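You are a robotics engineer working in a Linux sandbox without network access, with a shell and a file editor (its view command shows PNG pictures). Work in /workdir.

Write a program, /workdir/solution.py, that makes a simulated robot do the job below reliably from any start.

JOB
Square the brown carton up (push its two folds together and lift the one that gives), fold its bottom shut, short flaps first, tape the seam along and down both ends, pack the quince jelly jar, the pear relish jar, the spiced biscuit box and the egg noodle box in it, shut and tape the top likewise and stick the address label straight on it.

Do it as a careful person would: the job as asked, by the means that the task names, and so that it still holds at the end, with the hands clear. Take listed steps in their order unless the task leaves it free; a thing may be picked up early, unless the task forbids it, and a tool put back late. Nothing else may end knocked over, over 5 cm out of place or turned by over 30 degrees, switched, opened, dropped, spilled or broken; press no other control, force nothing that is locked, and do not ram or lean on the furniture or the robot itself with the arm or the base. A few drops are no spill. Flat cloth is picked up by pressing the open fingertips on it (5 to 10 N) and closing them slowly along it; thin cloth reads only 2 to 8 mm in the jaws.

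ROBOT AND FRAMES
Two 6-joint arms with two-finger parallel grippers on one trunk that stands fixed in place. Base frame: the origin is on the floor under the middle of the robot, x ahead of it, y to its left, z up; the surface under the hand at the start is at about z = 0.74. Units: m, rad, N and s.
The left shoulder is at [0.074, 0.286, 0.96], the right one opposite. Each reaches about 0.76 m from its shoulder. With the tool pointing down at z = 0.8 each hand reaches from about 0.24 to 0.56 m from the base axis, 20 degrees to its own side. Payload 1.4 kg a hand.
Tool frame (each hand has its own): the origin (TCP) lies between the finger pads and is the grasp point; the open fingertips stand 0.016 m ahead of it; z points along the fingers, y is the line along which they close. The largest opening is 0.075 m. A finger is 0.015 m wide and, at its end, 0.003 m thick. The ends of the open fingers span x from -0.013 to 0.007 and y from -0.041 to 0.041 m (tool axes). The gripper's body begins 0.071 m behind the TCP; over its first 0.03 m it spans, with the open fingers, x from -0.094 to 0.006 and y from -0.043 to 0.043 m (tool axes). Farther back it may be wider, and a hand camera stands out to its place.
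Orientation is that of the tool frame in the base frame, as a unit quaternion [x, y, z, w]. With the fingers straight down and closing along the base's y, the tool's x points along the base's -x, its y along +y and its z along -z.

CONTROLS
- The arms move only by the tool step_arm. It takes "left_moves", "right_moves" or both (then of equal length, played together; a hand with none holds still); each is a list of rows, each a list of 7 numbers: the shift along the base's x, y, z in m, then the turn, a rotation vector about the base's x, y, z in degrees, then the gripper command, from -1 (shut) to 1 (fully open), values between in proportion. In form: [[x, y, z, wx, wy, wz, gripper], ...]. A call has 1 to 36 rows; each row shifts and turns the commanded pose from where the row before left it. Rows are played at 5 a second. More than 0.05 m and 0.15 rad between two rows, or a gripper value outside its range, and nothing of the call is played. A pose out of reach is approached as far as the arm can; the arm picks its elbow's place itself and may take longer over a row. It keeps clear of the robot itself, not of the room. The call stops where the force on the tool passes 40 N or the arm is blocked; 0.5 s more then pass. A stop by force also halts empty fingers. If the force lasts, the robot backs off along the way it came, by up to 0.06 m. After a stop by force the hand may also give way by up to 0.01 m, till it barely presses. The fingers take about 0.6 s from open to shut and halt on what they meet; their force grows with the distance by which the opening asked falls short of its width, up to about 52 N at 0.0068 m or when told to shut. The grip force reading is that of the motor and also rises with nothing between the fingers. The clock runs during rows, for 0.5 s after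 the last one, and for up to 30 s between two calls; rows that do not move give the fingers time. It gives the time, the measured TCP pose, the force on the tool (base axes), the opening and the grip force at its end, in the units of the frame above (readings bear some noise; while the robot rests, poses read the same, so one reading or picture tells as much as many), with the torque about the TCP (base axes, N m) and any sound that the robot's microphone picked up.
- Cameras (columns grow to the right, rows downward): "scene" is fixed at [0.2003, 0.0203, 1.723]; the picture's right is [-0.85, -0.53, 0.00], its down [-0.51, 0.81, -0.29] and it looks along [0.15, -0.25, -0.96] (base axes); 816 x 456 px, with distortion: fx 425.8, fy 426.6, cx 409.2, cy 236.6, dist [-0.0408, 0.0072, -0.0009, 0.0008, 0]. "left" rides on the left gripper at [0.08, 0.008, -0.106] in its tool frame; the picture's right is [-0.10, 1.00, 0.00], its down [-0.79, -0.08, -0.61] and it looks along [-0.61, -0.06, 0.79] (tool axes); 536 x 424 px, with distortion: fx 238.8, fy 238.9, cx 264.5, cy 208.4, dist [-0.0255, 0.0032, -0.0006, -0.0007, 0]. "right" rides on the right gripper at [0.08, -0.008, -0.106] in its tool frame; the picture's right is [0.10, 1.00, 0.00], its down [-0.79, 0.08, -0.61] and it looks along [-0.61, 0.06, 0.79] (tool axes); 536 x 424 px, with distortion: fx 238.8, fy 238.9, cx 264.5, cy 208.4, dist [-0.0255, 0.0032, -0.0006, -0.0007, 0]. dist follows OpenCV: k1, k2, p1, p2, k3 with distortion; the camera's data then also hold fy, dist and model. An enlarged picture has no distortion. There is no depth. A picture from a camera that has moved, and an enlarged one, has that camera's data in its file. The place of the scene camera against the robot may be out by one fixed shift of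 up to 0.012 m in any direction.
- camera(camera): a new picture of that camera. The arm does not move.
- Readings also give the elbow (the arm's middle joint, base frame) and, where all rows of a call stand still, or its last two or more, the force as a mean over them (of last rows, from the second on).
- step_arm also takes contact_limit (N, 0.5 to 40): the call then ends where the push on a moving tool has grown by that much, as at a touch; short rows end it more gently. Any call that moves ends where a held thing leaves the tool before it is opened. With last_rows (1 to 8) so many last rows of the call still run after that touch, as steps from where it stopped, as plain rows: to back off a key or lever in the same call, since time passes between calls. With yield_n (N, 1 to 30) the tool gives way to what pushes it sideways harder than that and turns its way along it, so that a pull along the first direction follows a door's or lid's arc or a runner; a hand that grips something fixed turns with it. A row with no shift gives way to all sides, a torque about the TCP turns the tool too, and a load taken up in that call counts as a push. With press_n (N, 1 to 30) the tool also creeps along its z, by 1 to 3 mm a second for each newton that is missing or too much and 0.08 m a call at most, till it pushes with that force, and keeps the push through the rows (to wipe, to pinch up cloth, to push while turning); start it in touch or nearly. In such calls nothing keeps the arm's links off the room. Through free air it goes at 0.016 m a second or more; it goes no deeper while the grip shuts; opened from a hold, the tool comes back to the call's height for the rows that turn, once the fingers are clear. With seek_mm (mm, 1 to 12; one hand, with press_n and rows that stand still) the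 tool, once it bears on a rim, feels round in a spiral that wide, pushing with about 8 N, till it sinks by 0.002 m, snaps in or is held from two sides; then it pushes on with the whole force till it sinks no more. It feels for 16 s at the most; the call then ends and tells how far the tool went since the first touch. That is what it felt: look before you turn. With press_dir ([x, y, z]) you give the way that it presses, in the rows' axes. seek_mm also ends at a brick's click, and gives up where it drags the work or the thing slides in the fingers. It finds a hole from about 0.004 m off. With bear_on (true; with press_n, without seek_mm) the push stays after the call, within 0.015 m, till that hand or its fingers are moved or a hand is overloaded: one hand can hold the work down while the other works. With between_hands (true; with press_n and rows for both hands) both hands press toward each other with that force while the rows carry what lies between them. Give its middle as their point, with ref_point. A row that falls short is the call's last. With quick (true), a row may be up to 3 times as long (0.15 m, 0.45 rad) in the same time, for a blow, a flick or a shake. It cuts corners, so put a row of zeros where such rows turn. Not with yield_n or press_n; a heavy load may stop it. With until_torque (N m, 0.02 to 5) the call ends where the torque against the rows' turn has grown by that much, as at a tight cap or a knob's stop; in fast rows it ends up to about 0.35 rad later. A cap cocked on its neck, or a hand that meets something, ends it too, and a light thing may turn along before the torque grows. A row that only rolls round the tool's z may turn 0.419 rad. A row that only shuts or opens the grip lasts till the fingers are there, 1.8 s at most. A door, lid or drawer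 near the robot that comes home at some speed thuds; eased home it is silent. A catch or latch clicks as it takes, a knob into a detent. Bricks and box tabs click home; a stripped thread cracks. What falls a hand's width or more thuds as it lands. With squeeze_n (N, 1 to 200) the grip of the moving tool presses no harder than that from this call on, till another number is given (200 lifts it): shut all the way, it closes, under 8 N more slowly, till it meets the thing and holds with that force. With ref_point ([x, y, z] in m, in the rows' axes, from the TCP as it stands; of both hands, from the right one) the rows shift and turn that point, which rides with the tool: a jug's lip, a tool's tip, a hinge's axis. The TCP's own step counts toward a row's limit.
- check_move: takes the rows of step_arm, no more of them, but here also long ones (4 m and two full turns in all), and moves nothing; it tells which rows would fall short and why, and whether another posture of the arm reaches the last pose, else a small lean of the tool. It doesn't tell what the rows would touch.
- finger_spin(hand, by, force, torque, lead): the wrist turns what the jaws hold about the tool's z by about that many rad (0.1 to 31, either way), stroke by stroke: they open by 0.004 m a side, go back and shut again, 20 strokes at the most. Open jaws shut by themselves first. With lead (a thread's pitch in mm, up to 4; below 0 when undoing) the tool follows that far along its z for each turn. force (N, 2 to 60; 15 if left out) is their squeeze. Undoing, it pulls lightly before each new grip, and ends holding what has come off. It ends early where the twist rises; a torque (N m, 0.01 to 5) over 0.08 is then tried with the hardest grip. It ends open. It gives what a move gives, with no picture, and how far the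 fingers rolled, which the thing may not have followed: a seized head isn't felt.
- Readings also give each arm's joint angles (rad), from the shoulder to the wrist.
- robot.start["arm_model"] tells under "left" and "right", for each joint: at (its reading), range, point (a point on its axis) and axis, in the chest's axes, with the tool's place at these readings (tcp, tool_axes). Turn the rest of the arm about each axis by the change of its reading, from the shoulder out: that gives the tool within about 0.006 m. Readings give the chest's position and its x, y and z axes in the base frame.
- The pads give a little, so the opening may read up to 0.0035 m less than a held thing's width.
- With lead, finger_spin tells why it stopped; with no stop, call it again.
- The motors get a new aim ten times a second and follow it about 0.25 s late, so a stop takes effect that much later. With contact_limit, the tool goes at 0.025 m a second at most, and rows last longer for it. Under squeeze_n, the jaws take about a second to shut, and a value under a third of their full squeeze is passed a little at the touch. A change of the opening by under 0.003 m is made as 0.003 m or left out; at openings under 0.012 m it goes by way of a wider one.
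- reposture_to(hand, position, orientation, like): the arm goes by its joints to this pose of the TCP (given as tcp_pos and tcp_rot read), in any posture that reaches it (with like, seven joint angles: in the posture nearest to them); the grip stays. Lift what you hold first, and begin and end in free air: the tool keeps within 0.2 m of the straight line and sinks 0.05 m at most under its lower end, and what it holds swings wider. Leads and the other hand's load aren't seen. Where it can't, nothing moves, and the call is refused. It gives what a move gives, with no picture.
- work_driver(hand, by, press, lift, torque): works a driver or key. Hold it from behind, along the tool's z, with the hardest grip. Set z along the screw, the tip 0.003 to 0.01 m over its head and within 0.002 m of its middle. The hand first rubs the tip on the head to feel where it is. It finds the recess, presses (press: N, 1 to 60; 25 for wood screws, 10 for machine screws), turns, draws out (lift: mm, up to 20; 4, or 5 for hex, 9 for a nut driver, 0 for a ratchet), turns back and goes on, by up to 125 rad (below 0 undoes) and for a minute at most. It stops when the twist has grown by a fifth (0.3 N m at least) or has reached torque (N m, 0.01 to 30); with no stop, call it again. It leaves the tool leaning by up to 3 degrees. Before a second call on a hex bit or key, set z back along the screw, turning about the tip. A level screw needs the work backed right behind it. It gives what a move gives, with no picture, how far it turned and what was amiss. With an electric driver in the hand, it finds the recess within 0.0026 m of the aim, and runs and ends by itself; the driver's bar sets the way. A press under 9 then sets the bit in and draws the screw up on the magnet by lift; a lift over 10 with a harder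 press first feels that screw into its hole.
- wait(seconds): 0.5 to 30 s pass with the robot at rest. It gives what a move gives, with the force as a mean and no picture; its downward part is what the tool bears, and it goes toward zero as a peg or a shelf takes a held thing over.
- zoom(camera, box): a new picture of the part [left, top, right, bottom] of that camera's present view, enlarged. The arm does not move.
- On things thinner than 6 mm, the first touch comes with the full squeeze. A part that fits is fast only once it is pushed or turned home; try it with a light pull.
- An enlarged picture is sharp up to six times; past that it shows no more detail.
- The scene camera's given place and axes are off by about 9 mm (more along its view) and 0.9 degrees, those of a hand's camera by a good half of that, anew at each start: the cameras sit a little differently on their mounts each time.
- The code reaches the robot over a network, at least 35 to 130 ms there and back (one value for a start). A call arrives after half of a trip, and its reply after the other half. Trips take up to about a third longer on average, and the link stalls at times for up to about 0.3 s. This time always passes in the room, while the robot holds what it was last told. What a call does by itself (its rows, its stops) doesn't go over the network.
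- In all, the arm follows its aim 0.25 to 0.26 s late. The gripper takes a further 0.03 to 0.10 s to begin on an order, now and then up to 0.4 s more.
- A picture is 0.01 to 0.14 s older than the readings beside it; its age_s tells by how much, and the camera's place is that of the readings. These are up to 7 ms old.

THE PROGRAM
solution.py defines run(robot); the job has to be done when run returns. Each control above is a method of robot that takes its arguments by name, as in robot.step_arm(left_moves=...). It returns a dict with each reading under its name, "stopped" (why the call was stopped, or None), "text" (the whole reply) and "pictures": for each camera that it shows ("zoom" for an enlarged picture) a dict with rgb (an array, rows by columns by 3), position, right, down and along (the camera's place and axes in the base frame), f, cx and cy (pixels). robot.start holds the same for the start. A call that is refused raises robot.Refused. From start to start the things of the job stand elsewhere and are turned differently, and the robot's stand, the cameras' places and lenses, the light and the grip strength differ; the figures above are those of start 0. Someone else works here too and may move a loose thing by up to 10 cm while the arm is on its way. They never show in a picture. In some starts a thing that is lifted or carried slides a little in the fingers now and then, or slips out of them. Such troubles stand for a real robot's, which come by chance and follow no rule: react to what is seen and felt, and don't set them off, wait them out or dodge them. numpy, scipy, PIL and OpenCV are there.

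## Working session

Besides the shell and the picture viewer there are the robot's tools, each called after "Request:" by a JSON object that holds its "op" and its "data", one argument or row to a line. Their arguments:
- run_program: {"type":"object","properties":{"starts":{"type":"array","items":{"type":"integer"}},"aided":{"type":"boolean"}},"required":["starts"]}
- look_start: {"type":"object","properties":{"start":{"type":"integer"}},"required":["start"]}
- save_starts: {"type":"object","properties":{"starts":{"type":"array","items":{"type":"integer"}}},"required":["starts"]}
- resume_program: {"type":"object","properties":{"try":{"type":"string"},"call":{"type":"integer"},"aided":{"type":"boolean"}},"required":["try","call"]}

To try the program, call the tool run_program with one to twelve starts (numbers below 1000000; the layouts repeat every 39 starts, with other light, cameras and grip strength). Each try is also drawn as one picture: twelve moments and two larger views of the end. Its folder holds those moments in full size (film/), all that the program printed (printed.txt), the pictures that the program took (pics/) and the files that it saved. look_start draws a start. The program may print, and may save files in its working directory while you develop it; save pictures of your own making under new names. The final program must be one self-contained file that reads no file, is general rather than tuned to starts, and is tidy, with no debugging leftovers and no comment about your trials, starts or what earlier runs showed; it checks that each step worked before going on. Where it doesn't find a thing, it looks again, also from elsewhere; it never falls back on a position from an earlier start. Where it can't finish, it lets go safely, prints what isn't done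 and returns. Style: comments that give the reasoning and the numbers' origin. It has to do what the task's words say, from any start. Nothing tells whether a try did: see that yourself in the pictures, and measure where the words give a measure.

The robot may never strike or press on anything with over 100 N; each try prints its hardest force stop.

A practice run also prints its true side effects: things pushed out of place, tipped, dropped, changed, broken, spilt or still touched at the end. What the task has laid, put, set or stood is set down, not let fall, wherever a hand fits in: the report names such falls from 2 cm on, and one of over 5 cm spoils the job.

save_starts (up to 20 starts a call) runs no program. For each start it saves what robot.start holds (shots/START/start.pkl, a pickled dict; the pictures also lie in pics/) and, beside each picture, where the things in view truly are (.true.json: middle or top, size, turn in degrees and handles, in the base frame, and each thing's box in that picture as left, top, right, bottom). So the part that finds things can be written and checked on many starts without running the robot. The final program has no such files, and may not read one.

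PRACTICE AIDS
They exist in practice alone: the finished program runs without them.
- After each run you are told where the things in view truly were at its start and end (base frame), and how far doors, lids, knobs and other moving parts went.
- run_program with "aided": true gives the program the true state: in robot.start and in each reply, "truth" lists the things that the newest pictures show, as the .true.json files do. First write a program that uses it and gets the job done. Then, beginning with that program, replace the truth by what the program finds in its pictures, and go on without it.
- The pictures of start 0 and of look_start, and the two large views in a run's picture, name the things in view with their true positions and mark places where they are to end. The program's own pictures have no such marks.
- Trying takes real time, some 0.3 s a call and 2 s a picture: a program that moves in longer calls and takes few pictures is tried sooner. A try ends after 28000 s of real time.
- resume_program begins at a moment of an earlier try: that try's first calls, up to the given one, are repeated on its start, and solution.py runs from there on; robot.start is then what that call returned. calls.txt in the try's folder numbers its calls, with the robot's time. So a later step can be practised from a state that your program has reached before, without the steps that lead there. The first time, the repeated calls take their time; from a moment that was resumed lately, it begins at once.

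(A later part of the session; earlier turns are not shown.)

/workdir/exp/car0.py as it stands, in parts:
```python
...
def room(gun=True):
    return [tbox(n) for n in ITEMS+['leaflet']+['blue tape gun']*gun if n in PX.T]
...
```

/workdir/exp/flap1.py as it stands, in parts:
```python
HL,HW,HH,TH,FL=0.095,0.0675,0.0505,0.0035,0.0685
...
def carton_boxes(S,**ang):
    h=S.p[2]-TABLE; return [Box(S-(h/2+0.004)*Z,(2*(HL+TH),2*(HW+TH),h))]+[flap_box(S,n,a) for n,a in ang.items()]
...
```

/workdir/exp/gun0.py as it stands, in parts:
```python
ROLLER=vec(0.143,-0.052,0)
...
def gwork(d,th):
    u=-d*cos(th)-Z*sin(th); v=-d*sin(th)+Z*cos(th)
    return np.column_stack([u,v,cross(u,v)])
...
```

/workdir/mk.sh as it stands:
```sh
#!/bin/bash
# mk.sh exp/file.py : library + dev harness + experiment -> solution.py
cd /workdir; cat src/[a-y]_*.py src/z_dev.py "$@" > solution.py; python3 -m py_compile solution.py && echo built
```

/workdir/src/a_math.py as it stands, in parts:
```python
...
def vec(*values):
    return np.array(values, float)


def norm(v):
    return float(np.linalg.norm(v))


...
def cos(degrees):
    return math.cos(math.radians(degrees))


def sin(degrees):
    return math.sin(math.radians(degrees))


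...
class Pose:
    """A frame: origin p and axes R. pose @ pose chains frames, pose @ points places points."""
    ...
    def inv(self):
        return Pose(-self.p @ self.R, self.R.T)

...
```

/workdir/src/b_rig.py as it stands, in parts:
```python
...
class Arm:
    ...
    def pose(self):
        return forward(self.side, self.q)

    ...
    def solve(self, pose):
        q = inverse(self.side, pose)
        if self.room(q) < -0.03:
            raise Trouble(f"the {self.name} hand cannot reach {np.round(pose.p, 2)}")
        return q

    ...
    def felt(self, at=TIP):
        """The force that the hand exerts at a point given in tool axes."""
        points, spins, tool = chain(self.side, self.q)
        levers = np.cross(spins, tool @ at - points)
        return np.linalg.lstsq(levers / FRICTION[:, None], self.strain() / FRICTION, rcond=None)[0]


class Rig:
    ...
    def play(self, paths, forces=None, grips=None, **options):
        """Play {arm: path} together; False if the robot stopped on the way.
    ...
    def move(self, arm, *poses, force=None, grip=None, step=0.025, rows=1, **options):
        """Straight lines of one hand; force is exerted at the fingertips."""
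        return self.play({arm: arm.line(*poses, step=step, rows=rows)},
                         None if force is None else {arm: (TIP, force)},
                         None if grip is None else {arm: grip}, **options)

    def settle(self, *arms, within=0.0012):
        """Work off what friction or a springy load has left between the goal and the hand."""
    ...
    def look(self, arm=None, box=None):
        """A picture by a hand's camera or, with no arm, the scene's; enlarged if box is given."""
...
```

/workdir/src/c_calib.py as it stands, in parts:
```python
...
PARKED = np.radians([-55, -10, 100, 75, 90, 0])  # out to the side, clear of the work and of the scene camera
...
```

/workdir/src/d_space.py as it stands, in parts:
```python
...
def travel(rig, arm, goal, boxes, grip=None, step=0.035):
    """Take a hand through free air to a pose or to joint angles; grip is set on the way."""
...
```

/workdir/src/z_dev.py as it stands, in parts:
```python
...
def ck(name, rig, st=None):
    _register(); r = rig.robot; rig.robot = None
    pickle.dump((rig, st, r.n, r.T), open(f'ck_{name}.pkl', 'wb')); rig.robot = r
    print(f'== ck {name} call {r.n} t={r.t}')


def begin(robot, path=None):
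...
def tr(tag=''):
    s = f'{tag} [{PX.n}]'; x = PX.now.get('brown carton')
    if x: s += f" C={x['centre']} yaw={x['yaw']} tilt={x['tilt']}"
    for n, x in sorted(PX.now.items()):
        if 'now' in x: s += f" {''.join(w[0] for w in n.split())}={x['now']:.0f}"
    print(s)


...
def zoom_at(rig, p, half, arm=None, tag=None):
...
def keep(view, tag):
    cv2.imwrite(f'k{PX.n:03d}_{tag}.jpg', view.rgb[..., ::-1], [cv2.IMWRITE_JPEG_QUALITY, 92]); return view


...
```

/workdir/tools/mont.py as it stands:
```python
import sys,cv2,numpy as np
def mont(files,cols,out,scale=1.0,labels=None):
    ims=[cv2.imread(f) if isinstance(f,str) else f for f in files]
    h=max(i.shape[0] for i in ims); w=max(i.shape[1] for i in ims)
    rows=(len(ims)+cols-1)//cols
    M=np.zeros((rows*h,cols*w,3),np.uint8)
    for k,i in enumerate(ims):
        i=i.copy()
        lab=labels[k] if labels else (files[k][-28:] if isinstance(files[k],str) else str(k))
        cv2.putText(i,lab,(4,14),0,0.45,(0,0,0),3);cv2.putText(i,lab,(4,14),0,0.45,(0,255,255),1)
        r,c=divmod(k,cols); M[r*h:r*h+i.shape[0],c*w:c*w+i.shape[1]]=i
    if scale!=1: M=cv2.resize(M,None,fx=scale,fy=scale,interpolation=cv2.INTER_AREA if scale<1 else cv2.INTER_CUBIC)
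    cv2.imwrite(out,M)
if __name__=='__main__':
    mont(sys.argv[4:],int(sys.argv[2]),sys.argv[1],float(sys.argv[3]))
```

View /workdir/view/a.jpg

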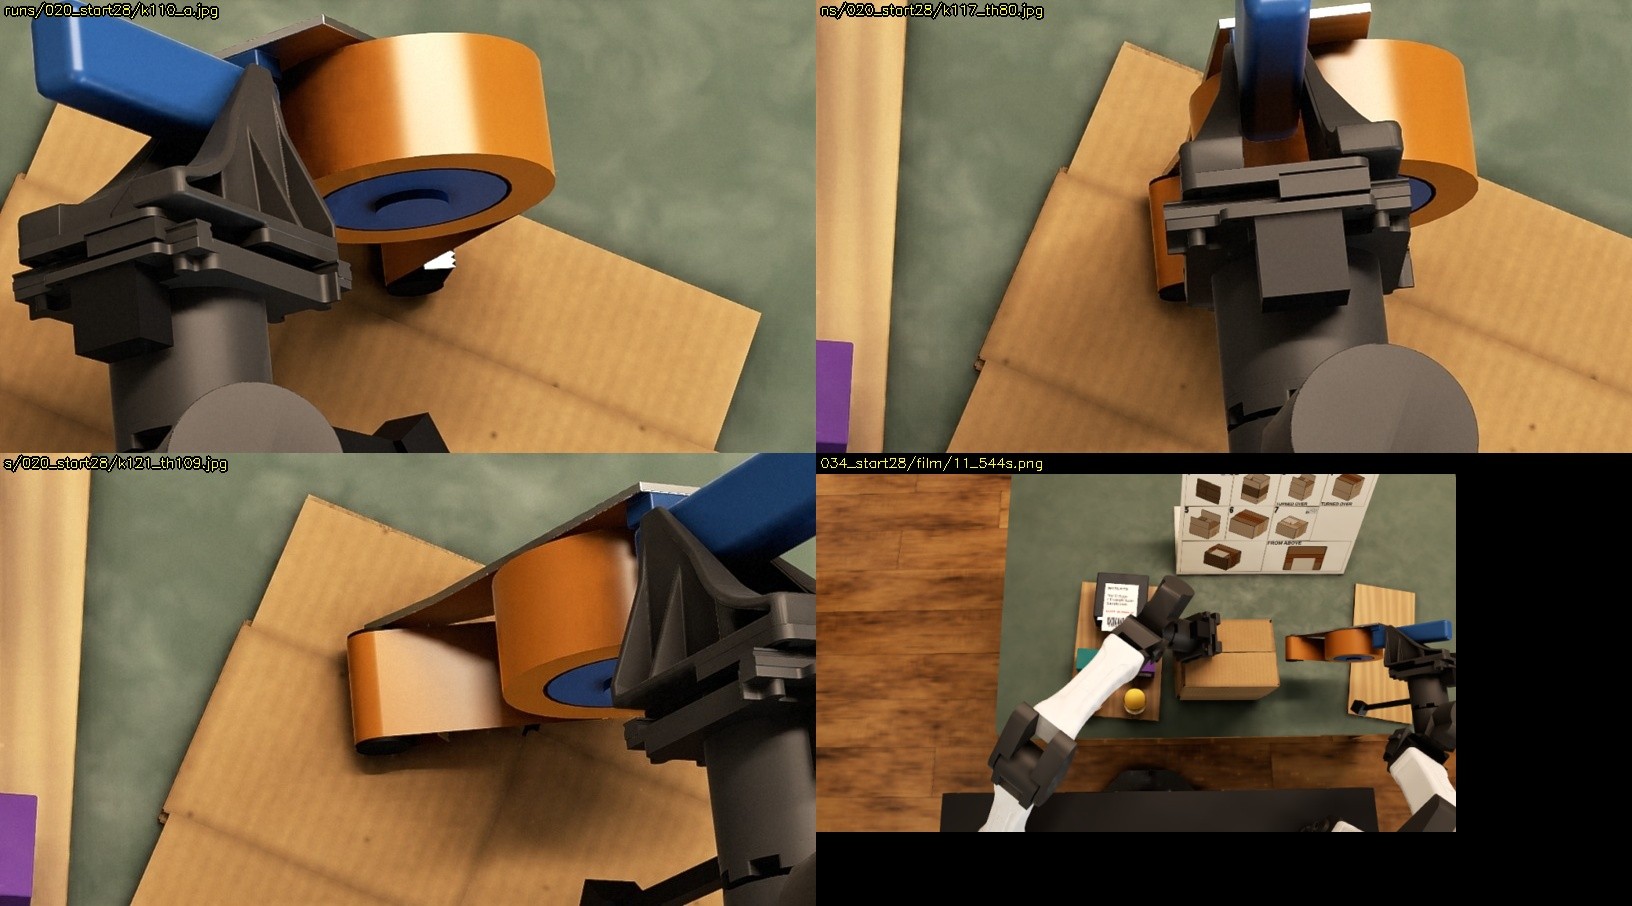

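```bash
cd /workdir; cat > exp/tape0.py <<'E'
class Roller:
    def __init__(s,rig,S,gr,p,th):
        s.rig,s.S,s.gr,s.at,s.p,s.th=rig,S,gr,gr.inv()@ROLLER,np.array(p,float),th; s.F=np.zeros(3)
    def P(s,p,th): return Pose(s.S@p,gwork(-s.S.R[:,0],th))@Pose(-ROLLER)@s.gr
    def go(s,*way,step=0.008,tag='',**kw):
        R=s.rig.right; path=[]; fs=[]
        for p,th,F in way:
            p=np.array(p,float); F=np.array(F,float); n=int(max(norm(p-s.p)/step,abs(th-s.th)/5,1))+1
            for k in range(1,n+1):
                path.append(R.solve(s.P(s.p+(p-s.p)*k/n,s.th+(th-s.th)*k/n))); fs.append((s.at,s.S.R@(s.F+(F-s.F)*k/n)))
            s.p,s.th,s.F=p,th,F
        s.rig.play({R:path},{R:fs},**kw); L=s.rig.left
        print(f'{tag} [{PX.n}] th={th} want={p} roller={(s.S.inv()@(R.pose@s.at))} F={(R.felt(s.at)@s.S.R).round(1)} FL={(L.felt()@s.S.R).round(1)}')
KNOWN=set()
def news(rig):
    for n,x in PX.now.items():
        if n not in KNOWN and KNOWN or 'tape' in n and 'gun' not in n: print('  NEW',x)
    KNOWN.update(PX.T)
def shot(rig,p,half,tag,arm=None):
    zoom_at(rig,p,half,arm,tag=tag); tr(tag); news(rig)
E
cat > exp/e23.py <<'E'
def run(robot):
    rig,(S,gr)=begin(robot,'034_start28/ck_ready.pkl'); L,R=rig.arms; e=S.R[:,0]; news(rig)
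    g=Roller(rig,S,gr,(0.1385,0,-0.04),125); xw=HL+TH+0.01; zt=0.002+0.01; y=0.003
    g.go(((xw+0.01,y,-0.05),125,(0,0,0))); rig.settle(R)
    g.go(((xw,y,-0.05),125,(0,0,0)),((xw,y,-0.05),125,(-5,0,0)),tag='touch'); keep(rig.look(R),'own'); shot(rig,S@vec(0.1,0,0),0.1,'touch')
    g.go(((xw,y,-0.025),125,(-5,0,1)),tag='half'); g.go(((xw,y,0),125,(-5,0,1)),tag='up'); keep(rig.look(R),'own'); shot(rig,S@vec(0.1,0,0),0.1,'up')
    g.go(*[((xw-0.01+0.01*cos(a),y,zt-0.01+0.01*sin(a)),125-a*0.6,(-5*cos(a),0,-6*sin(a))) for a in (30,60,90)],tag='edge')
    g.go(((0.06,y,zt),70,(-1,0,-7)),tag='top'); g.go(((0.035,y,zt),70,(-1,0,-7)),tag='top'); keep(rig.look(R),'own'); shot(rig,S@vec(0.08,0,0),0.1,'top1')
    rig.move(L,L.target+0.015*Z,rows=3); rig.move(L,L.target+0.03*Z-0.12*e); travel(rig,L,PARKED,room(False)+carton_boxes(S)); shot(rig,S.p,0.15,'Loff')
    g.go(((-0.02,y,zt),55,(-1,0,-7)),tag='top'); g.go(((-0.07,y,zt),40,(-1,0,-7)),tag='top'); shot(rig,S.p,0.15,'top2'); ck('top',rig,(S,gr))
    g.go(((-0.092,y,zt),0,(-1,0,-5)),tag='top'); keep(rig.look(R),'own'); shot(rig,S.p,0.15,'top3')
    g.go(*[((-xw+0.01-0.01*sin(a),y,zt-0.01+0.01*cos(a)),-a/6,(1.5*sin(a),0,-4*cos(a))) for a in (30,60,90)],tag='edge')
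    g.go(((-xw,y,-0.025),-15,(1.5,0,-1)),tag='down'); g.go(((-xw,y,-0.05),-15,(1.5,0,-1)),tag='down'); keep(rig.look(R),'own'); shot(rig,S.p,0.15,'down')
    for th in (10,30):
        g.go(((-xw-0.003*th/10,y,-0.05),th,(1.5,0,-1)),tag='tilt'); keep(rig.look(R),'own'); shot(rig,S@vec(-0.1,0,0),0.12,'tilt')
    g.go(((-xw-0.04,y,-0.04),30,(0,0,0)),tag='away'); keep(rig.look(R),'own'); shot(rig,S@vec(-0.1,0,0),0.12,'away')
E
./mk.sh exp/car0.py exp/flap1.py exp/gun0.py exp/tape0.py exp/e23.py; python3 tools/dry.py | tail -40
```

```text
built
dry run ok, robot time 37
```

Request:
{"op": "resume_program", "data": {
  "try": "runs/034_start28",
  "call": 302,
  "aided": true
}}

```text
start 28: the program ran to its end; ended at 582 s after 37 calls; force stops 0; side effects: parcel gun is still touched; picture: runs/035_start28/film.png
truly, at the start (base frame, m): quince jelly jar middle [0.365, 0.137, 0.782], turned -95.0 degrees; brown carton inside top [0.434, -0.153, 0.811], turned -115.0 degrees; pear relish jar middle [0.358, 0.042, 0.782], turned -95.0 degrees; spiced biscuit box middle [0.45, 0.135, 0.776], turned -95.0 degrees; egg noodle box middle [0.442, 0.025, 0.781], turned -95.0 degrees; address label middle [0.566, 0.073, 0.823], turned -95.0 degrees; brown carton back bottom flap middle [0.342, -0.259, 0.75], turned to 0.0 degrees (shut 90.0, open 0.0); brown carton back wall middle [0.419, -0.294, 0.75], turned to 178.0 degrees (shut 90.0, open 0.0); brown carton front bottom flap middle [0.398, -0.136, 0.742], turned to 0.0 degrees (shut 90.0, open 0.0); brown carton left bottom flap middle [0.413, -0.113, 0.748], turned to 0.0 degrees (shut 90.0, open 0.0); brown carton left wall middle [0.486, -0.146, 0.748], turned to 2.0 degrees (shut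 90.0, open 0.0); brown carton back top flap middle [0.496, -0.33, 0.75], turned to 0.0 degrees (shut 90.0, open 0.0); brown carton front top flap middle [0.552, -0.207, 0.742], turned to 0.0 degrees (shut 90.0, open 0.0); brown carton left top flap middle [0.56, -0.18, 0.748], turned to 0.0 degrees (shut 90.0, open 0.0); blue tape gun middle [0.475, -0.551, 0.777], turned -11.0 degrees; parts board middle [0.491, 0.079, 0.744], turned -95.0 degrees
truly, at the end (base frame, m): brown carton middle [0.371, 0.039, 0.909], turned -110.0 degrees; quince jelly jar middle [0.366, 0.141, 0.782], turned -95.0 degrees; pear relish jar middle [0.356, 0.046, 0.783], turned -93.0 degrees; spiced biscuit box middle [0.451, 0.139, 0.776], turned -95.0 degrees; address label middle [0.567, 0.076, 0.823], turned -95.0 degrees; blue tape gun middle [0.428, 0.076, 1.073], turned -95.0 degrees; brown carton right bottom flap middle [0.438, 0.057, 0.989], turned to 86.6 degrees (shut 90.0, open 0.0); brown carton front bottom flap middle [0.404, 0.105, 0.934], turned to 48.9 degrees (shut 90.0, open 0.0); brown carton back bottom flap middle [0.49, 0.093, 0.941], turned to 49.3 degrees (shut 90.0, open 0.0); brown carton right wall middle [0.429, 0.0, 1.006], turned to 89.8 degrees (shut 90.0, open 0.0); brown carton back wall middle [0.508, 0.02, 0.92], turned to 90.2 degrees (shut 90.0, open 0.0); brown carton left bottom flap middle [0.452, 0.095, 0.871], turned to 86.6 degrees (shut 90.0, open 0.0); brown carton right top flap middle [0.421, -0.076, 0.979], turned to 3.0 degrees (shut 90.0, open 0.0); brown carton left wall middle [0.451, 0.059, 0.823], turned to 89.8 degrees (shut 90.0, open 0.0); brown carton front top flap middle [0.363, -0.042, 0.882], turned to 1.3 degrees (shut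 90.0, open 0.0); brown carton back top flap middle [0.499, -0.06, 0.893], turned to 0.4 degrees (shut 90.0, open 0.0)
truly, parts that move: brown carton back bottom flap turns from 90 (shut) to 0 (open) degrees: 0 at the start, -0.1 to 90 on the way, 49.3 at the end; brown carton back wall turns from 90 (shut) to 0 (open) degrees: 178 at the start, 87.3 to 178 on the way, 90.2 at the end; brown carton front bottom flap turns from 90 (shut) to 0 (open) degrees: 0 at the start, -0.8 to 90.3 on the way, 48.9 at the end; brown carton left bottom flap turns from 90 (shut) to 0 (open) degrees: 0 at the start, 0 to 90.1 on the way, 86.6 at the end; brown carton left wall turns from 90 (shut) to 0 (open) degrees: 2 at the start, 2 to 92.7 on the way, 89.8 at the end; brown carton back top flap turns from 90 (shut) to 0 (open) degrees: 0 at the start, -0.3 to 3.6 on the way, 0.4 at the end; brown carton front top flap turns from 90 (shut) to 0 (open) degrees: 0 at the start, -0.3 to 2.7 on the way, 1.3 at the end; brown carton left top flap turns from 90 (shut) to 0 (open) degrees: 0 at the start, 0 to 5.4 on the way, 2.2 at the end

up [310] C=[0.3521, -0.1408, 0.859] yaw=-93.25 tilt=90 bbf=90 bw=88 fbf=90 lbf=90 ltf=0 lw=92 rbf=90 rw=92
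   [311] SOUND heard: rip, snap
edge [311] th=71.0 want=[0.0985 0.003  0.012 ] roller=[ 0.1067 -0.031  -0.0309] F=[ 0.1 -0.8 -0.5] FL=[-0.5 -0.4 -7.8]
top [312] th=70 want=[0.06  0.003 0.012] roller=[ 0.0907 -0.0333 -0.0299] F=[-2.  -0.5 -1.8] FL=[-0.5 -0.4 -7.8]
top [313] th=70 want=[0.035 0.003 0.012] roller=[ 0.0829 -0.036  -0.0297] F=[-3.4 -1.2 -0.9] FL=[-0.5 -0.4 -7.8]
top1 [315] C=[0.3514, -0.1278, 0.859] yaw=-95.25 tilt=90 bbf=90 bw=88 fbf=90 lbf=90 ltf=3 lw=92 rbf=90 rw=92
   [316] SOUND heard: rip
Loff [319] C=[0.3513, -0.0878, 0.879] yaw=-96.25 tilt=90 bbf=51 btf=0 bw=90 fbf=51 lbf=87 lw=90 rbf=87 rw=90
top [320] th=55 want=[-0.02   0.003  0.012] roller=[ 0.0072 -0.0147 -0.0076] F=[-1.7  1.  -4.7] FL=[0.  0.2 0. ]
top [321] th=40 want=[-0.07   0.003  0.012] roller=[-0.0218 -0.0191  0.0249] F=[-2.9  2.3 -7.5] FL=[0.1 0.2 0.5]
top2 [322] C=[0.3639, -0.011, 0.903] yaw=-98.25 tilt=91 bbf=50 bw=90 fbf=50 ftf=1 lbf=87 lw=90 rbf=87 rtf=3 rw=90
== ck top call 322 t=568.6
top [323] th=0 want=[-0.092  0.003  0.012] roller=[-0.1111  0.006   0.0875] F=[  3.    2.9 -11.1] FL=[0.1 0.2 0.5]
top3 [325] C=[0.3661, 0.0419, 0.909] yaw=-119.25 tilt=86 bbf=49 bw=91 fbf=49 ftf=1 lbf=88 lw=89 rbf=88 rtf=2 rw=89
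edge [326] th=-15.0 want=[-0.1085  0.003   0.002 ] roller=[-0.1419  0.0093  0.114 ] F=[ 2.2 -0.4 -8. ] FL=[0.1 0.2 0.5]
down [327] th=-15 want=[-0.1085  0.003  -0.025 ] roller=[-0.1477  0.0113  0.0999] F=[ 2.2 -0.1 -9.2] FL=[0.1 0.2 0.5]
down [328] th=-15 want=[-0.1085  0.003  -0.05  ] roller=[-0.1523  0.0124  0.0897] F=[ 2.1  0.2 -9.3] FL=[0.1 0.2 0.5]
down [330] C=[0.3675, 0.0599, 0.902] yaw=161.75 tilt=84 bbf=49 bw=93 fbf=49 ftf=1 lbf=88 lw=87 rbf=88 rtf=2 rw=87
tilt [331] th=10 want=[-0.1115  0.003  -0.05  ] roller=[-0.138   0.0242  0.0766] F=[  6.5   1.5 -13. ] FL=[0.1 0.2 0.5]
tilt [333] C=[0.3722, 0.0488, 0.909] yaw=-131.25 tilt=87 bbf=49 bw=93 fbf=49 ftf=1 lbf=88 lw=87 rbf=88 rtf=2 rw=87
tilt [334] th=30 want=[-0.1175  0.003  -0.05  ] roller=[-0.0853  0.0062  0.0485] F=[  3.6   2.1 -13.2] FL=[0.1 0.2 0.3]
tilt [336] C=[0.3715, 0.0138, 0.909] yaw=-98.25 tilt=89 bbf=49 bw=93 fbf=49 ftf=1 lbf=88 lw=87 rbf=88 rtf=2 rw=87
away [337] th=30 want=[-0.1485  0.003  -0.04  ] roller=[-0.099  -0.0089  0.0607] F=[ -0.3   1.7 -11.3] FL=[0.1 0.2 0.3]
away [339] C=[0.3668, 0.0269, 0.909] yaw=-111.25 tilt=86 bbf=49 bw=90 fbf=49 ftf=1 lbf=87 lw=90 rbf=87 rtf=3 rw=90
```

```bash
cd /workdir; head -12 runs/035_start28/printed.txt; ls runs/035_start28; python3 tools/mont.py view/a.jpg 3 0.66 runs/035_start28/k30*.jpg runs/035_start28/k31*.jpg runs/035_start28/k32[0-5]*.jpg
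```

```text
 [303] th=125 want=[ 0.1185  0.003  -0.05  ] roller=[ 0.1182  0.0024 -0.05  ] F=[-0.5  0.3 -0.5] FL=[-0.2 -0.2 -7.9]
touch [304] th=125 want=[ 0.1085  0.003  -0.05  ] roller=[ 0.0893 -0.0049 -0.0428] F=[-2.6 -1.3 -0. ] FL=[-0.2 -0.2 -7.9]
touch [306] C=[0.3521, -0.1418, 0.859] yaw=-93.25 tilt=90 bbf=90 bw=87 fbf=90 lbf=90 ltf=0 lw=93 rbf=90 rw=93
half [307] th=125 want=[ 0.1085  0.003  -0.025 ] roller=[ 0.0886 -0.0041 -0.015 ] F=[-2.8 -1.1  0.4] FL=[-0.3 -0.2 -7.9]
up [308] th=125 want=[0.1085 0.003  0.    ] roller=[ 0.0696 -0.0174  0.0165] F=[-1.5  0.3 -0.8] FL=[-0.3 -0.2 -7.9]
up [310] C=[0.3521, -0.1408, 0.859] yaw=-93.25 tilt=90 bbf=90 bw=88 fbf=90 lbf=90 ltf=0 lw=92 rbf=90 rw=92
   [311] SOUND heard: rip, snap
edge [311] th=71.0 want=[0.0985 0.003  0.012 ] roller=[ 0.1067 -0.031  -0.0309] F=[ 0.1 -0.8 -0.5] FL=[-0.5 -0.4 -7.8]
top [312] th=70 want=[0.06  0.003 0.012] roller=[ 0.0907 -0.0333 -0.0299] F=[-2.  -0.5 -1.8] FL=[-0.5 -0.4 -7.8]
top [313] th=70 want=[0.035 0.003 0.012] roller=[ 0.0829 -0.036  -0.0297] F=[-3.4 -1.2 -0.9] FL=[-0.5 -0.4 -7.8]
top1 [315] C=[0.3514, -0.1278, 0.859] yaw=-95.25 tilt=90 bbf=90 bw=88 fbf=90 lbf=90 ltf=3 lw=92 rbf=90 rw=92
   [316] SOUND heard: rip
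calls.txt
ck_top.pkl
film
film.png
k305_own.jpg
k306_touch.jpg
k309_own.jpg
k310_up.jpg
k314_own.jpg
k315_top1.jpg
k319_Loff.jpg
k322_top2.jpg
k324_own.jpg
k325_top3.jpg
k329_own.jpg
k330_down.jpg
k332_own.jpg
k333_tilt.jpg
k335_own.jpg
k336_tilt.jpg
k338_own.jpg
k339_away.jpg
log.pkl
pics
printed.txt
solution.py
```

View /workdir/view/a.jpg

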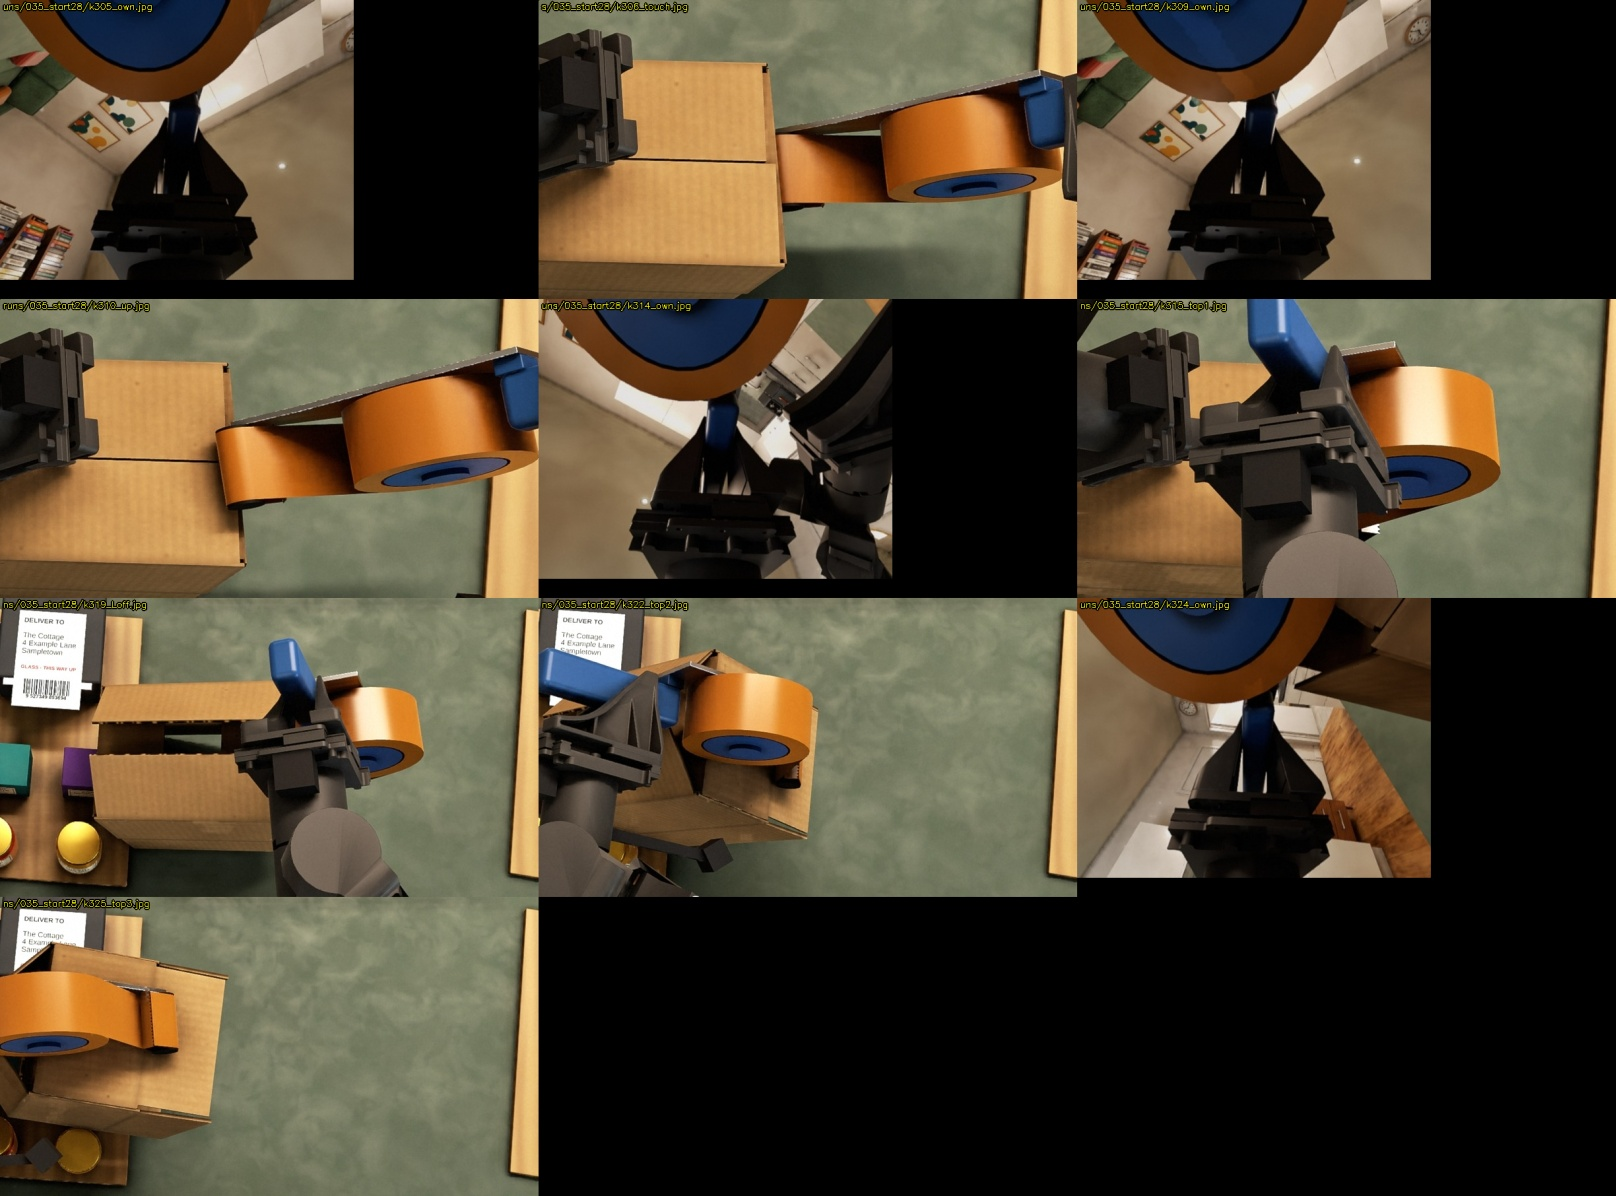

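```bash
cd /workdir; python3 tools/mont.py view/a.jpg 2 1 runs/035_start28/k319*.jpg runs/035_start28/k325*.jpg runs/035_start28/k330*.jpg runs/035_start28/k339*.jpg; sed -n 305,320p runs/035_start28/calls.txt | cut -c1-200
```

```text
305 546.6 s camera
306 546.7 s zoom
307 548.1 s step_arm
308 549.5 s step_arm
309 549.6 s camera
310 549.8 s zoom
311 552.8 s step_arm
312 554.4 s step_arm
313 555.8 s step_arm
314 555.9 s camera
315 556.0 s zoom
316 557.3 s step_arm
317 558.9 s step_arm
318 564.3 s step_arm
319 564.4 s zoom
320 566.5 s step_arm
```

View /workdir/view/a.jpg

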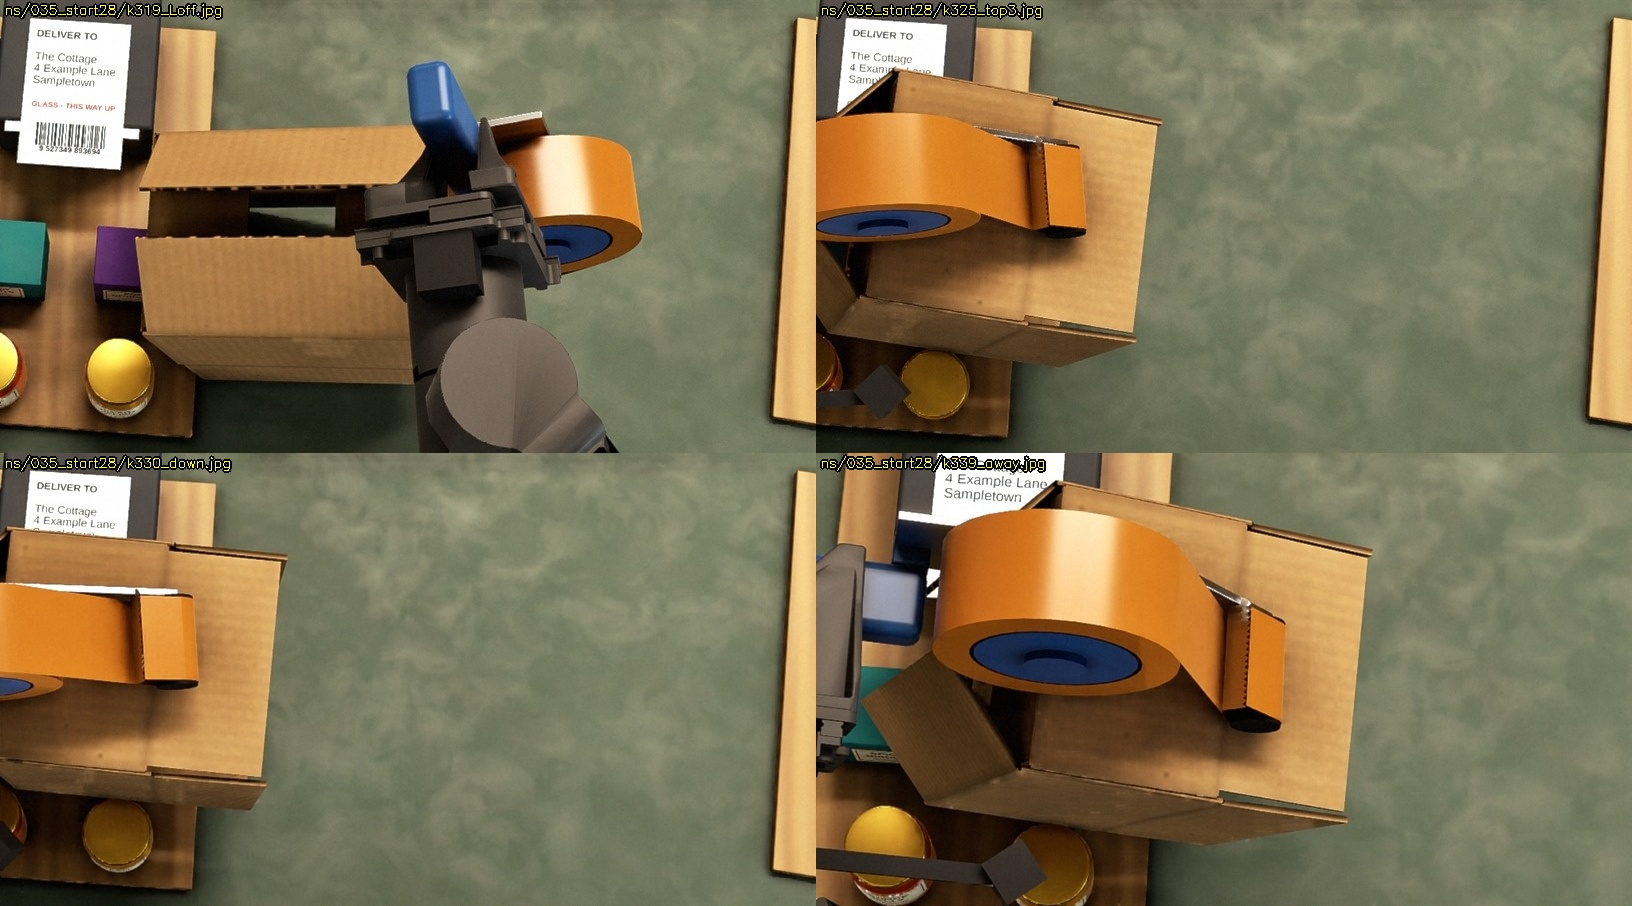

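View /workdir/runs/035_start28/film.png

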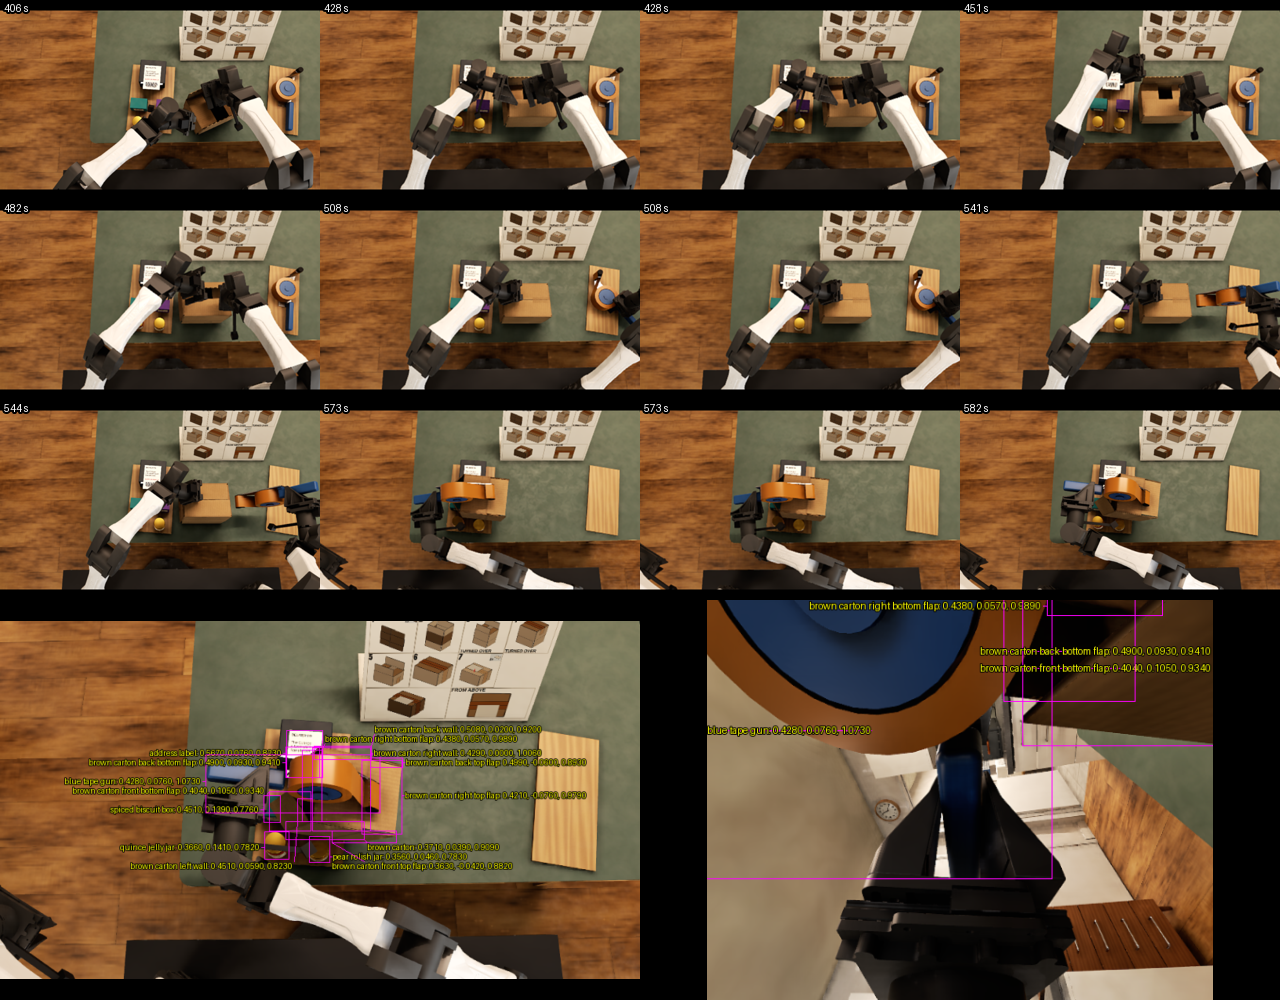

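```bash
cd /workdir
cat > exp/e24.py <<'E'
def run(robot):
    rig,(S,gr)=begin(robot,'034_start28/ck_ready.pkl'); L,R=rig.arms; e=S.R[:,0]; news(rig)
    g=Roller(rig,S,gr,(0.1385,0,-0.04),125); xw=HL+TH+0.01; zt=0.002+0.01; y=0.003
    g.go(((0.14,y,0.04),100,(0,0,0)),((0.08,y,0.03),55,(0,0,0)),step=0.02); rig.settle(R)
    g.go(((0.08,y,zt),55,(0,0,0)),tag='touch'); g.go(((0.08,y,zt),55,(0,0,-5)),((0.08,y,zt),55,(0,0,-10)),tag='press'); shot(rig,S@vec(0.08,0,0),0.1,'press')
    for x in (0.07,0.06,0.05): g.go(((x,y,zt),55,(0,0,-10)),tag='top',step=0.004)
    keep(rig.look(L),'L'); shot(rig,S@vec(0.08,0,0),0.1,'top1')
    rig.move(L,L.target+0.015*Z,rows=3); rig.move(L,L.target+0.03*Z-0.12*e); shot(rig,S.p,0.15,'Loff'); keep(rig.look(L),'L'); travel(rig,L,PARKED,room(False)+carton_boxes(S))
    for x in (0.02,-0.01,-0.04,-0.07): g.go(((x,y,zt),50,(0,0,-10)),tag='top',step=0.006); shot(rig,S.p,0.13,'top')
    print(rig.reply['text']); ck('top',rig,(S,gr))
    for th in (70,85,100,115):
        g.go(((-0.07,y,zt),th,(0,0,-8)),tag='tilt'); shot(rig,S.p,0.13,'tilt')
    g.go(((-0.085,y,zt),115,(0,0,-8)),tag='pull'); g.go(((-0.085,y,zt+0.04),110,(0,0,0)),tag='lift'); shot(rig,S.p,0.13,'lift')
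    g.go(((-0.085,y,zt+0.06),10,(0,0,0)),tag='lift'); shot(rig,S.p,0.13,'lift')
E
./mk.sh exp/car0.py exp/flap1.py exp/gun0.py exp/tape0.py exp/e24.py; python3 tools/dry.py | tail -4
```

```text
built
dry run ok, robot time 40
```

Request:
{"op": "resume_program", "data": {
  "try": "runs/034_start28",
  "call": 302,
  "aided": true
}}

```text
start 28: the program ran to its end; ended at 588 s after 38 calls; force stops 0; side effects: parcel gun is still touched; picture: runs/036_start28/film.png
truly, at the start (base frame, m): quince jelly jar middle [0.365, 0.137, 0.782], turned -95.0 degrees; brown carton inside top [0.434, -0.153, 0.811], turned -115.0 degrees; pear relish jar middle [0.358, 0.042, 0.782], turned -95.0 degrees; spiced biscuit box middle [0.45, 0.135, 0.776], turned -95.0 degrees; egg noodle box middle [0.442, 0.025, 0.781], turned -95.0 degrees; address label middle [0.566, 0.073, 0.823], turned -95.0 degrees; brown carton back bottom flap middle [0.342, -0.259, 0.75], turned to 0.0 degrees (shut 90.0, open 0.0); brown carton back wall middle [0.419, -0.294, 0.75], turned to 178.0 degrees (shut 90.0, open 0.0); brown carton front bottom flap middle [0.398, -0.136, 0.742], turned to 0.0 degrees (shut 90.0, open 0.0); brown carton left bottom flap middle [0.413, -0.113, 0.748], turned to 0.0 degrees (shut 90.0, open 0.0); brown carton left wall middle [0.486, -0.146, 0.748], turned to 2.0 degrees (shut 90.0, open 0.0); brown carton back top flap middle [0.496, -0.33, 0.75], turned to 0.0 degrees (shut 90.0, open 0.0); brown carton front top flap middle [0.552, -0.207, 0.742], turned to 0.0 degrees (shut 90.0, open 0.0); brown carton left top flap middle [0.56, -0.18, 0.748], turned to 0.0 degrees (shut 90.0, open 0.0); blue tape gun middle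 [0.475, -0.551, 0.777], turned -11.0 degrees; parts board middle [0.491, 0.079, 0.744], turned -95.0 degrees
truly, at the end (base frame, m): brown carton middle [0.365, -0.149, 0.859], turned -90.0 degrees; quince jelly jar middle [0.366, 0.141, 0.782], turned -95.0 degrees; brown carton inside top [0.435, -0.149, 0.904], turned -90.0 degrees; pear relish jar middle [0.358, 0.045, 0.782], turned -95.0 degrees; spiced biscuit box middle [0.451, 0.137, 0.776], turned -95.0 degrees; egg noodle box middle [0.442, 0.028, 0.781], turned -95.0 degrees; address label middle [0.566, 0.076, 0.823], turned -95.0 degrees; blue tape gun middle [0.43, 0.068, 1.068], turned -89.0 degrees; brown carton left bottom flap middle [0.437, -0.084, 0.906], turned to 90.0 degrees (shut 90.0, open 0.0); brown carton left wall middle [0.435, -0.049, 0.859], turned to 92.6 degrees (shut 90.0, open 0.0); brown carton back bottom flap middle [0.469, -0.143, 0.91], turned to 90.2 degrees (shut 90.0, open 0.0); brown carton front bottom flap middle [0.4, -0.149, 0.909], turned to 90.3 degrees (shut 90.0, open 0.0); label feeder middle [0.592, 0.073, 0.785], turned -95.0 degrees; parts board middle [0.491, 0.082, 0.744], turned -95.0 degrees; brown carton left top flap middle [0.435, -0.049, 0.778], turned to 0.0 degrees (shut 90.0, open 0.0); brown carton back wall middle [0.504, -0.144, 0.859], turned to 87.4 degrees (shut 90.0, open 0.0)
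truly, parts that move: brown carton back bottom flap turns from 90 (shut) to 0 (open) degrees: 0 at the start, 0 to 90.2 on the way, 90.2 at the end; brown carton back wall turns from 90 (shut) to 0 (open) degrees: 178 at the start, 87.4 to 178 on the way, 87.4 at the end; brown carton front bottom flap turns from 90 (shut) to 0 (open) degrees: 0 at the start, 0 to 90.4 on the way, 90.3 at the end; brown carton left bottom flap turns from 90 (shut) to 0 (open) degrees: 0 at the start, 0 to 90 on the way, 90 at the end; brown carton left wall turns from 90 (shut) to 0 (open) degrees: 2 at the start, 2 to 92.6 on the way, 92.6 at the end; brown carton back top flap turns from 90 (shut) to 0 (open) degrees: 0 at the start, 0 to 0.7 on the way, 0.7 at the end; brown carton front top flap turns from 90 (shut) to 0 (open) degrees: 0 at the start, 0 to 1.5 on the way, 1.5 at the end; brown carton left top flap turns from 90 (shut) to 0 (open) degrees: 0 at the start, 0 to 0 on the way, 0 at the end
25  0.0058] F=[-0.2 -0.4 -8.8] FL=[-0.   0.1  0.2]
top [327] C=[0.3557, -0.1609, 0.859] yaw=-91.25 tilt=90 bbf=90 bw=87 fbf=90 lbf=90 ltf=0 lw=93 rbf=90
time_s: 573.5
left_tcp_pos: [0.1894, 0.4948, 1.0365]
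left_tcp_rot: [-0.472, 0.873, 0.046, 0.113]
left_force: [1.7, 1.9, 0.3]
left_moment: [0.02, -0.01, -0.01]
left_gripper_width: 0.0237
left_grasp_force: 0.1
left_joint angles: [-1.004, -0.176, 0.0, 1.745, 1.33, 1.541, -0.01]
left_elbow: [0.0459, 0.2781, 1.22]
right_tcp_pos: [0.4282, 0.0233, 1.1036]
right_tcp_rot: [-0.225, 0.662, -0.224, 0.678]
right_force: [-3.3, -5.6, 2.6]
right_moment: [-0.64, 0.13, -0.01]
right_gripper_width: 0.0218
right_grasp_force: 53.2
right_joint angles: [1.047, 0.267, 0.0, 1.876, -0.616, 2.609, -0.684]
right_elbow: [0.1051, -0.2221, 1.215]
right joints allow a turn about the tool's z of: [2.618, -1.396]
chest position: [-0.0002, 0.0, 0.96]
chest axes: [[1.0, 0.0, 0.0001], [0.0, 1.0, 0.0], [-0.0001, 0.0, 1.0]]
heard: rip
== ck top call 327 t=573.5
   [328] SOUND heard: rip
tilt [328] th=70 want=[-0.07   0.003  0.012] roller=[-0.061  -0.0027  0.0062] F=[-0.1 -0.2 -7.5] FL=[-0.   0.1  0.2]
tilt [329] C=[0.3567, -0.1609, 0.859] yaw=-91.25 tilt=90 bbf=90 bw=87 fbf=90 lbf=90 ltf=0 lw=93 rbf=90 rw=93
tilt [330] th=85 want=[-0.07   0.003  0.012] roller=[-0.0596 -0.003   0.007 ] F=[-0.2  0.8 -8.3] FL=[-0.   0.1  0.2]
tilt [331] C=[0.3567, -0.1609, 0.859] yaw=-91.25 tilt=90 bbf=90 bw=87 fbf=90 lbf=90 ltf=0 lw=93 rbf=90 rw=93
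tilt [332] th=100 want=[-0.07   0.003  0.012] roller=[-0.0599  0.0008  0.0097] F=[-1.   1.1 -9.4] FL=[-0.   0.1  0.2]
tilt [333] C=[0.3567, -0.1609, 0.859] yaw=-91.25 tilt=90 bbf=90 bw=87 fbf=90 ftf=2 lbf=90 lw=93 rbf=90 rw=93
tilt [334] th=115 want=[-0.07   0.003  0.012] roller=[-0.061   0.0035  0.011 ] F=[ -2.3   2.5 -10.5] FL=[-0.   0.1  0.2]
tilt [335] C=[0.3567, -0.1609, 0.859] yaw=-91.25 tilt=90 bbf=90 bw=87 fbf=90 ftf=2 lbf=90 lw=93 rbf=90 rw=93
   [336] SOUND heard: rip
pull [336] th=115 want=[-0.085  0.003  0.012] roller=[-0.0778  0.0064  0.0115] F=[-1.1  0.4 -9. ] FL=[-0.   0.1  0.2]
lift [337] th=110 want=[-0.085  0.003  0.052] roller=[-0.0886  0.008   0.0596] F=[ 0.1 -0.4 -0.8] FL=[0.  0.1 0.7]
lift [338] C=[0.3567, -0.1609, 0.859] yaw=-91.25 tilt=90 bbf=90 btf=1 bw=87 fbf=90 lbf=90 lw=93 rbf=90 rw=93
lift [339] th=10 want=[-0.085  0.003  0.072] roller=[-0.0821 -0.0011  0.0751] F=[ 0.7  0.4 -0.1] FL=[0.  0.1 0.7]
lift [340] C=[0.3567, -0.1609, 0.859] yaw=-91.25 tilt=90 bbf=90 bw=87 fbf=90 lbf=90 ltf=0 lw=93
```

```bash
cd /workdir; head -28 runs/036_start28/printed.txt | cut -c1-150; python3 tools/mont.py view/a.jpg 3 0.66 runs/036_start28/k*.jpg
```

```text
 [303] th=55 want=[0.08  0.003 0.03 ] roller=[0.0775 0.0034 0.0313] F=[ 0.9  0.7 -1.5] FL=[-0.4 -0.3 -7.9]
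touch [307] th=55 want=[0.08  0.003 0.012] roller=[0.0783 0.0049 0.0154] F=[ 0.2 -0.5  0.1] FL=[-0.5 -0.4 -7.9]
   [308] SOUND heard: rip
press [308] th=55 want=[0.08  0.003 0.012] roller=[0.0748 0.0029 0.007 ] F=[ 0.3 -0.7 -8.6] FL=[-0.5 -0.4 -7.8]
press [309] C=[0.3557, -0.1609, 0.859] yaw=-91.25 tilt=90 bbf=90 bw=87 fbf=90 lbf=90 ltf=0 lw=93 rbf=90 rw=93
top [310] th=55 want=[0.07  0.003 0.012] roller=[0.0716 0.0008 0.0069] F=[-0.  -0.8 -8.8] FL=[-0.5 -0.4 -7.8]
top [311] th=55 want=[0.06  0.003 0.012] roller=[ 0.0667 -0.002   0.0058] F=[-0.2 -0.5 -8.8] FL=[-0.5 -0.4 -7.8]
   [312] SOUND heard: rip
top [312] th=55 want=[0.05  0.003 0.012] roller=[ 0.0603 -0.003   0.0062] F=[-0.3 -0.5 -9.3] FL=[-0.5 -0.4 -7.8]
top1 [314] C=[0.3557, -0.1609, 0.859] yaw=-91.25 tilt=90 bbf=90 bw=87 fbf=90 lbf=90 ltf=0 lw=93 rbf=90 rw=93
Loff [317] C=[0.3557, -0.1609, 0.859] yaw=-91.25 tilt=90 bbf=90 bw=87 fbf=90 lbf=90 ltf=0 lw=93 rbf=90
   [320] SOUND heard: rip
top [320] th=50 want=[0.02  0.003 0.012] roller=[ 0.029  -0.0035  0.0055] F=[-0.1 -0.3 -9.2] FL=[-0.   0.1  0.1]
top [321] C=[0.3557, -0.1609, 0.859] yaw=-91.25 tilt=90 bbf=90 bw=87 fbf=90 lbf=90 ltf=0 lw=93 rbf=90 rw=93
   [322] SOUND heard: rip
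top [322] th=50 want=[-0.01   0.003  0.012] roller=[-0.0008 -0.0028  0.0056] F=[-0.4 -0.6 -8.6] FL=[0.  0.1 0.4]
top [323] C=[0.3557, -0.1609, 0.859] yaw=-91.25 tilt=90 bbf=90 bw=87 fbf=90 lbf=90 ltf=0 lw=93 rbf=90 rw=93
   [324] SOUND heard: rip
top [324] th=50 want=[-0.04   0.003  0.012] roller=[-0.0298 -0.0028  0.0048] F=[-0.3 -0.7 -8.7] FL=[-0.   0.1  0.2]
top [325] C=[0.3557, -0.1609, 0.859] yaw=-91.25 tilt=90 bbf=90 bw=87 fbf=90 lbf=90 ltf=0 lw=93 rbf=90 rw=93
   [326] SOUND heard: rip
top [326] th=50 want=[-0.07   0.003  0.012] roller=[-0.0604 -0.0025  0.0058] F=[-0.2 -0.4 -8.8] FL=[-0.   0.1  0.2]
top [327] C=[0.3557, -0.1609, 0.859] yaw=-91.25 tilt=90 bbf=90 bw=87 fbf=90 lbf=90 ltf=0 lw=93 rbf=90
time_s: 573.5
left_tcp_pos: [0.1894, 0.4948, 1.0365]
left_tcp_rot: [-0.472, 0.873, 0.046, 0.113]
left_force: [1.7, 1.9, 0.3]
left_moment: [0.02, -0.01, -0.01]
```

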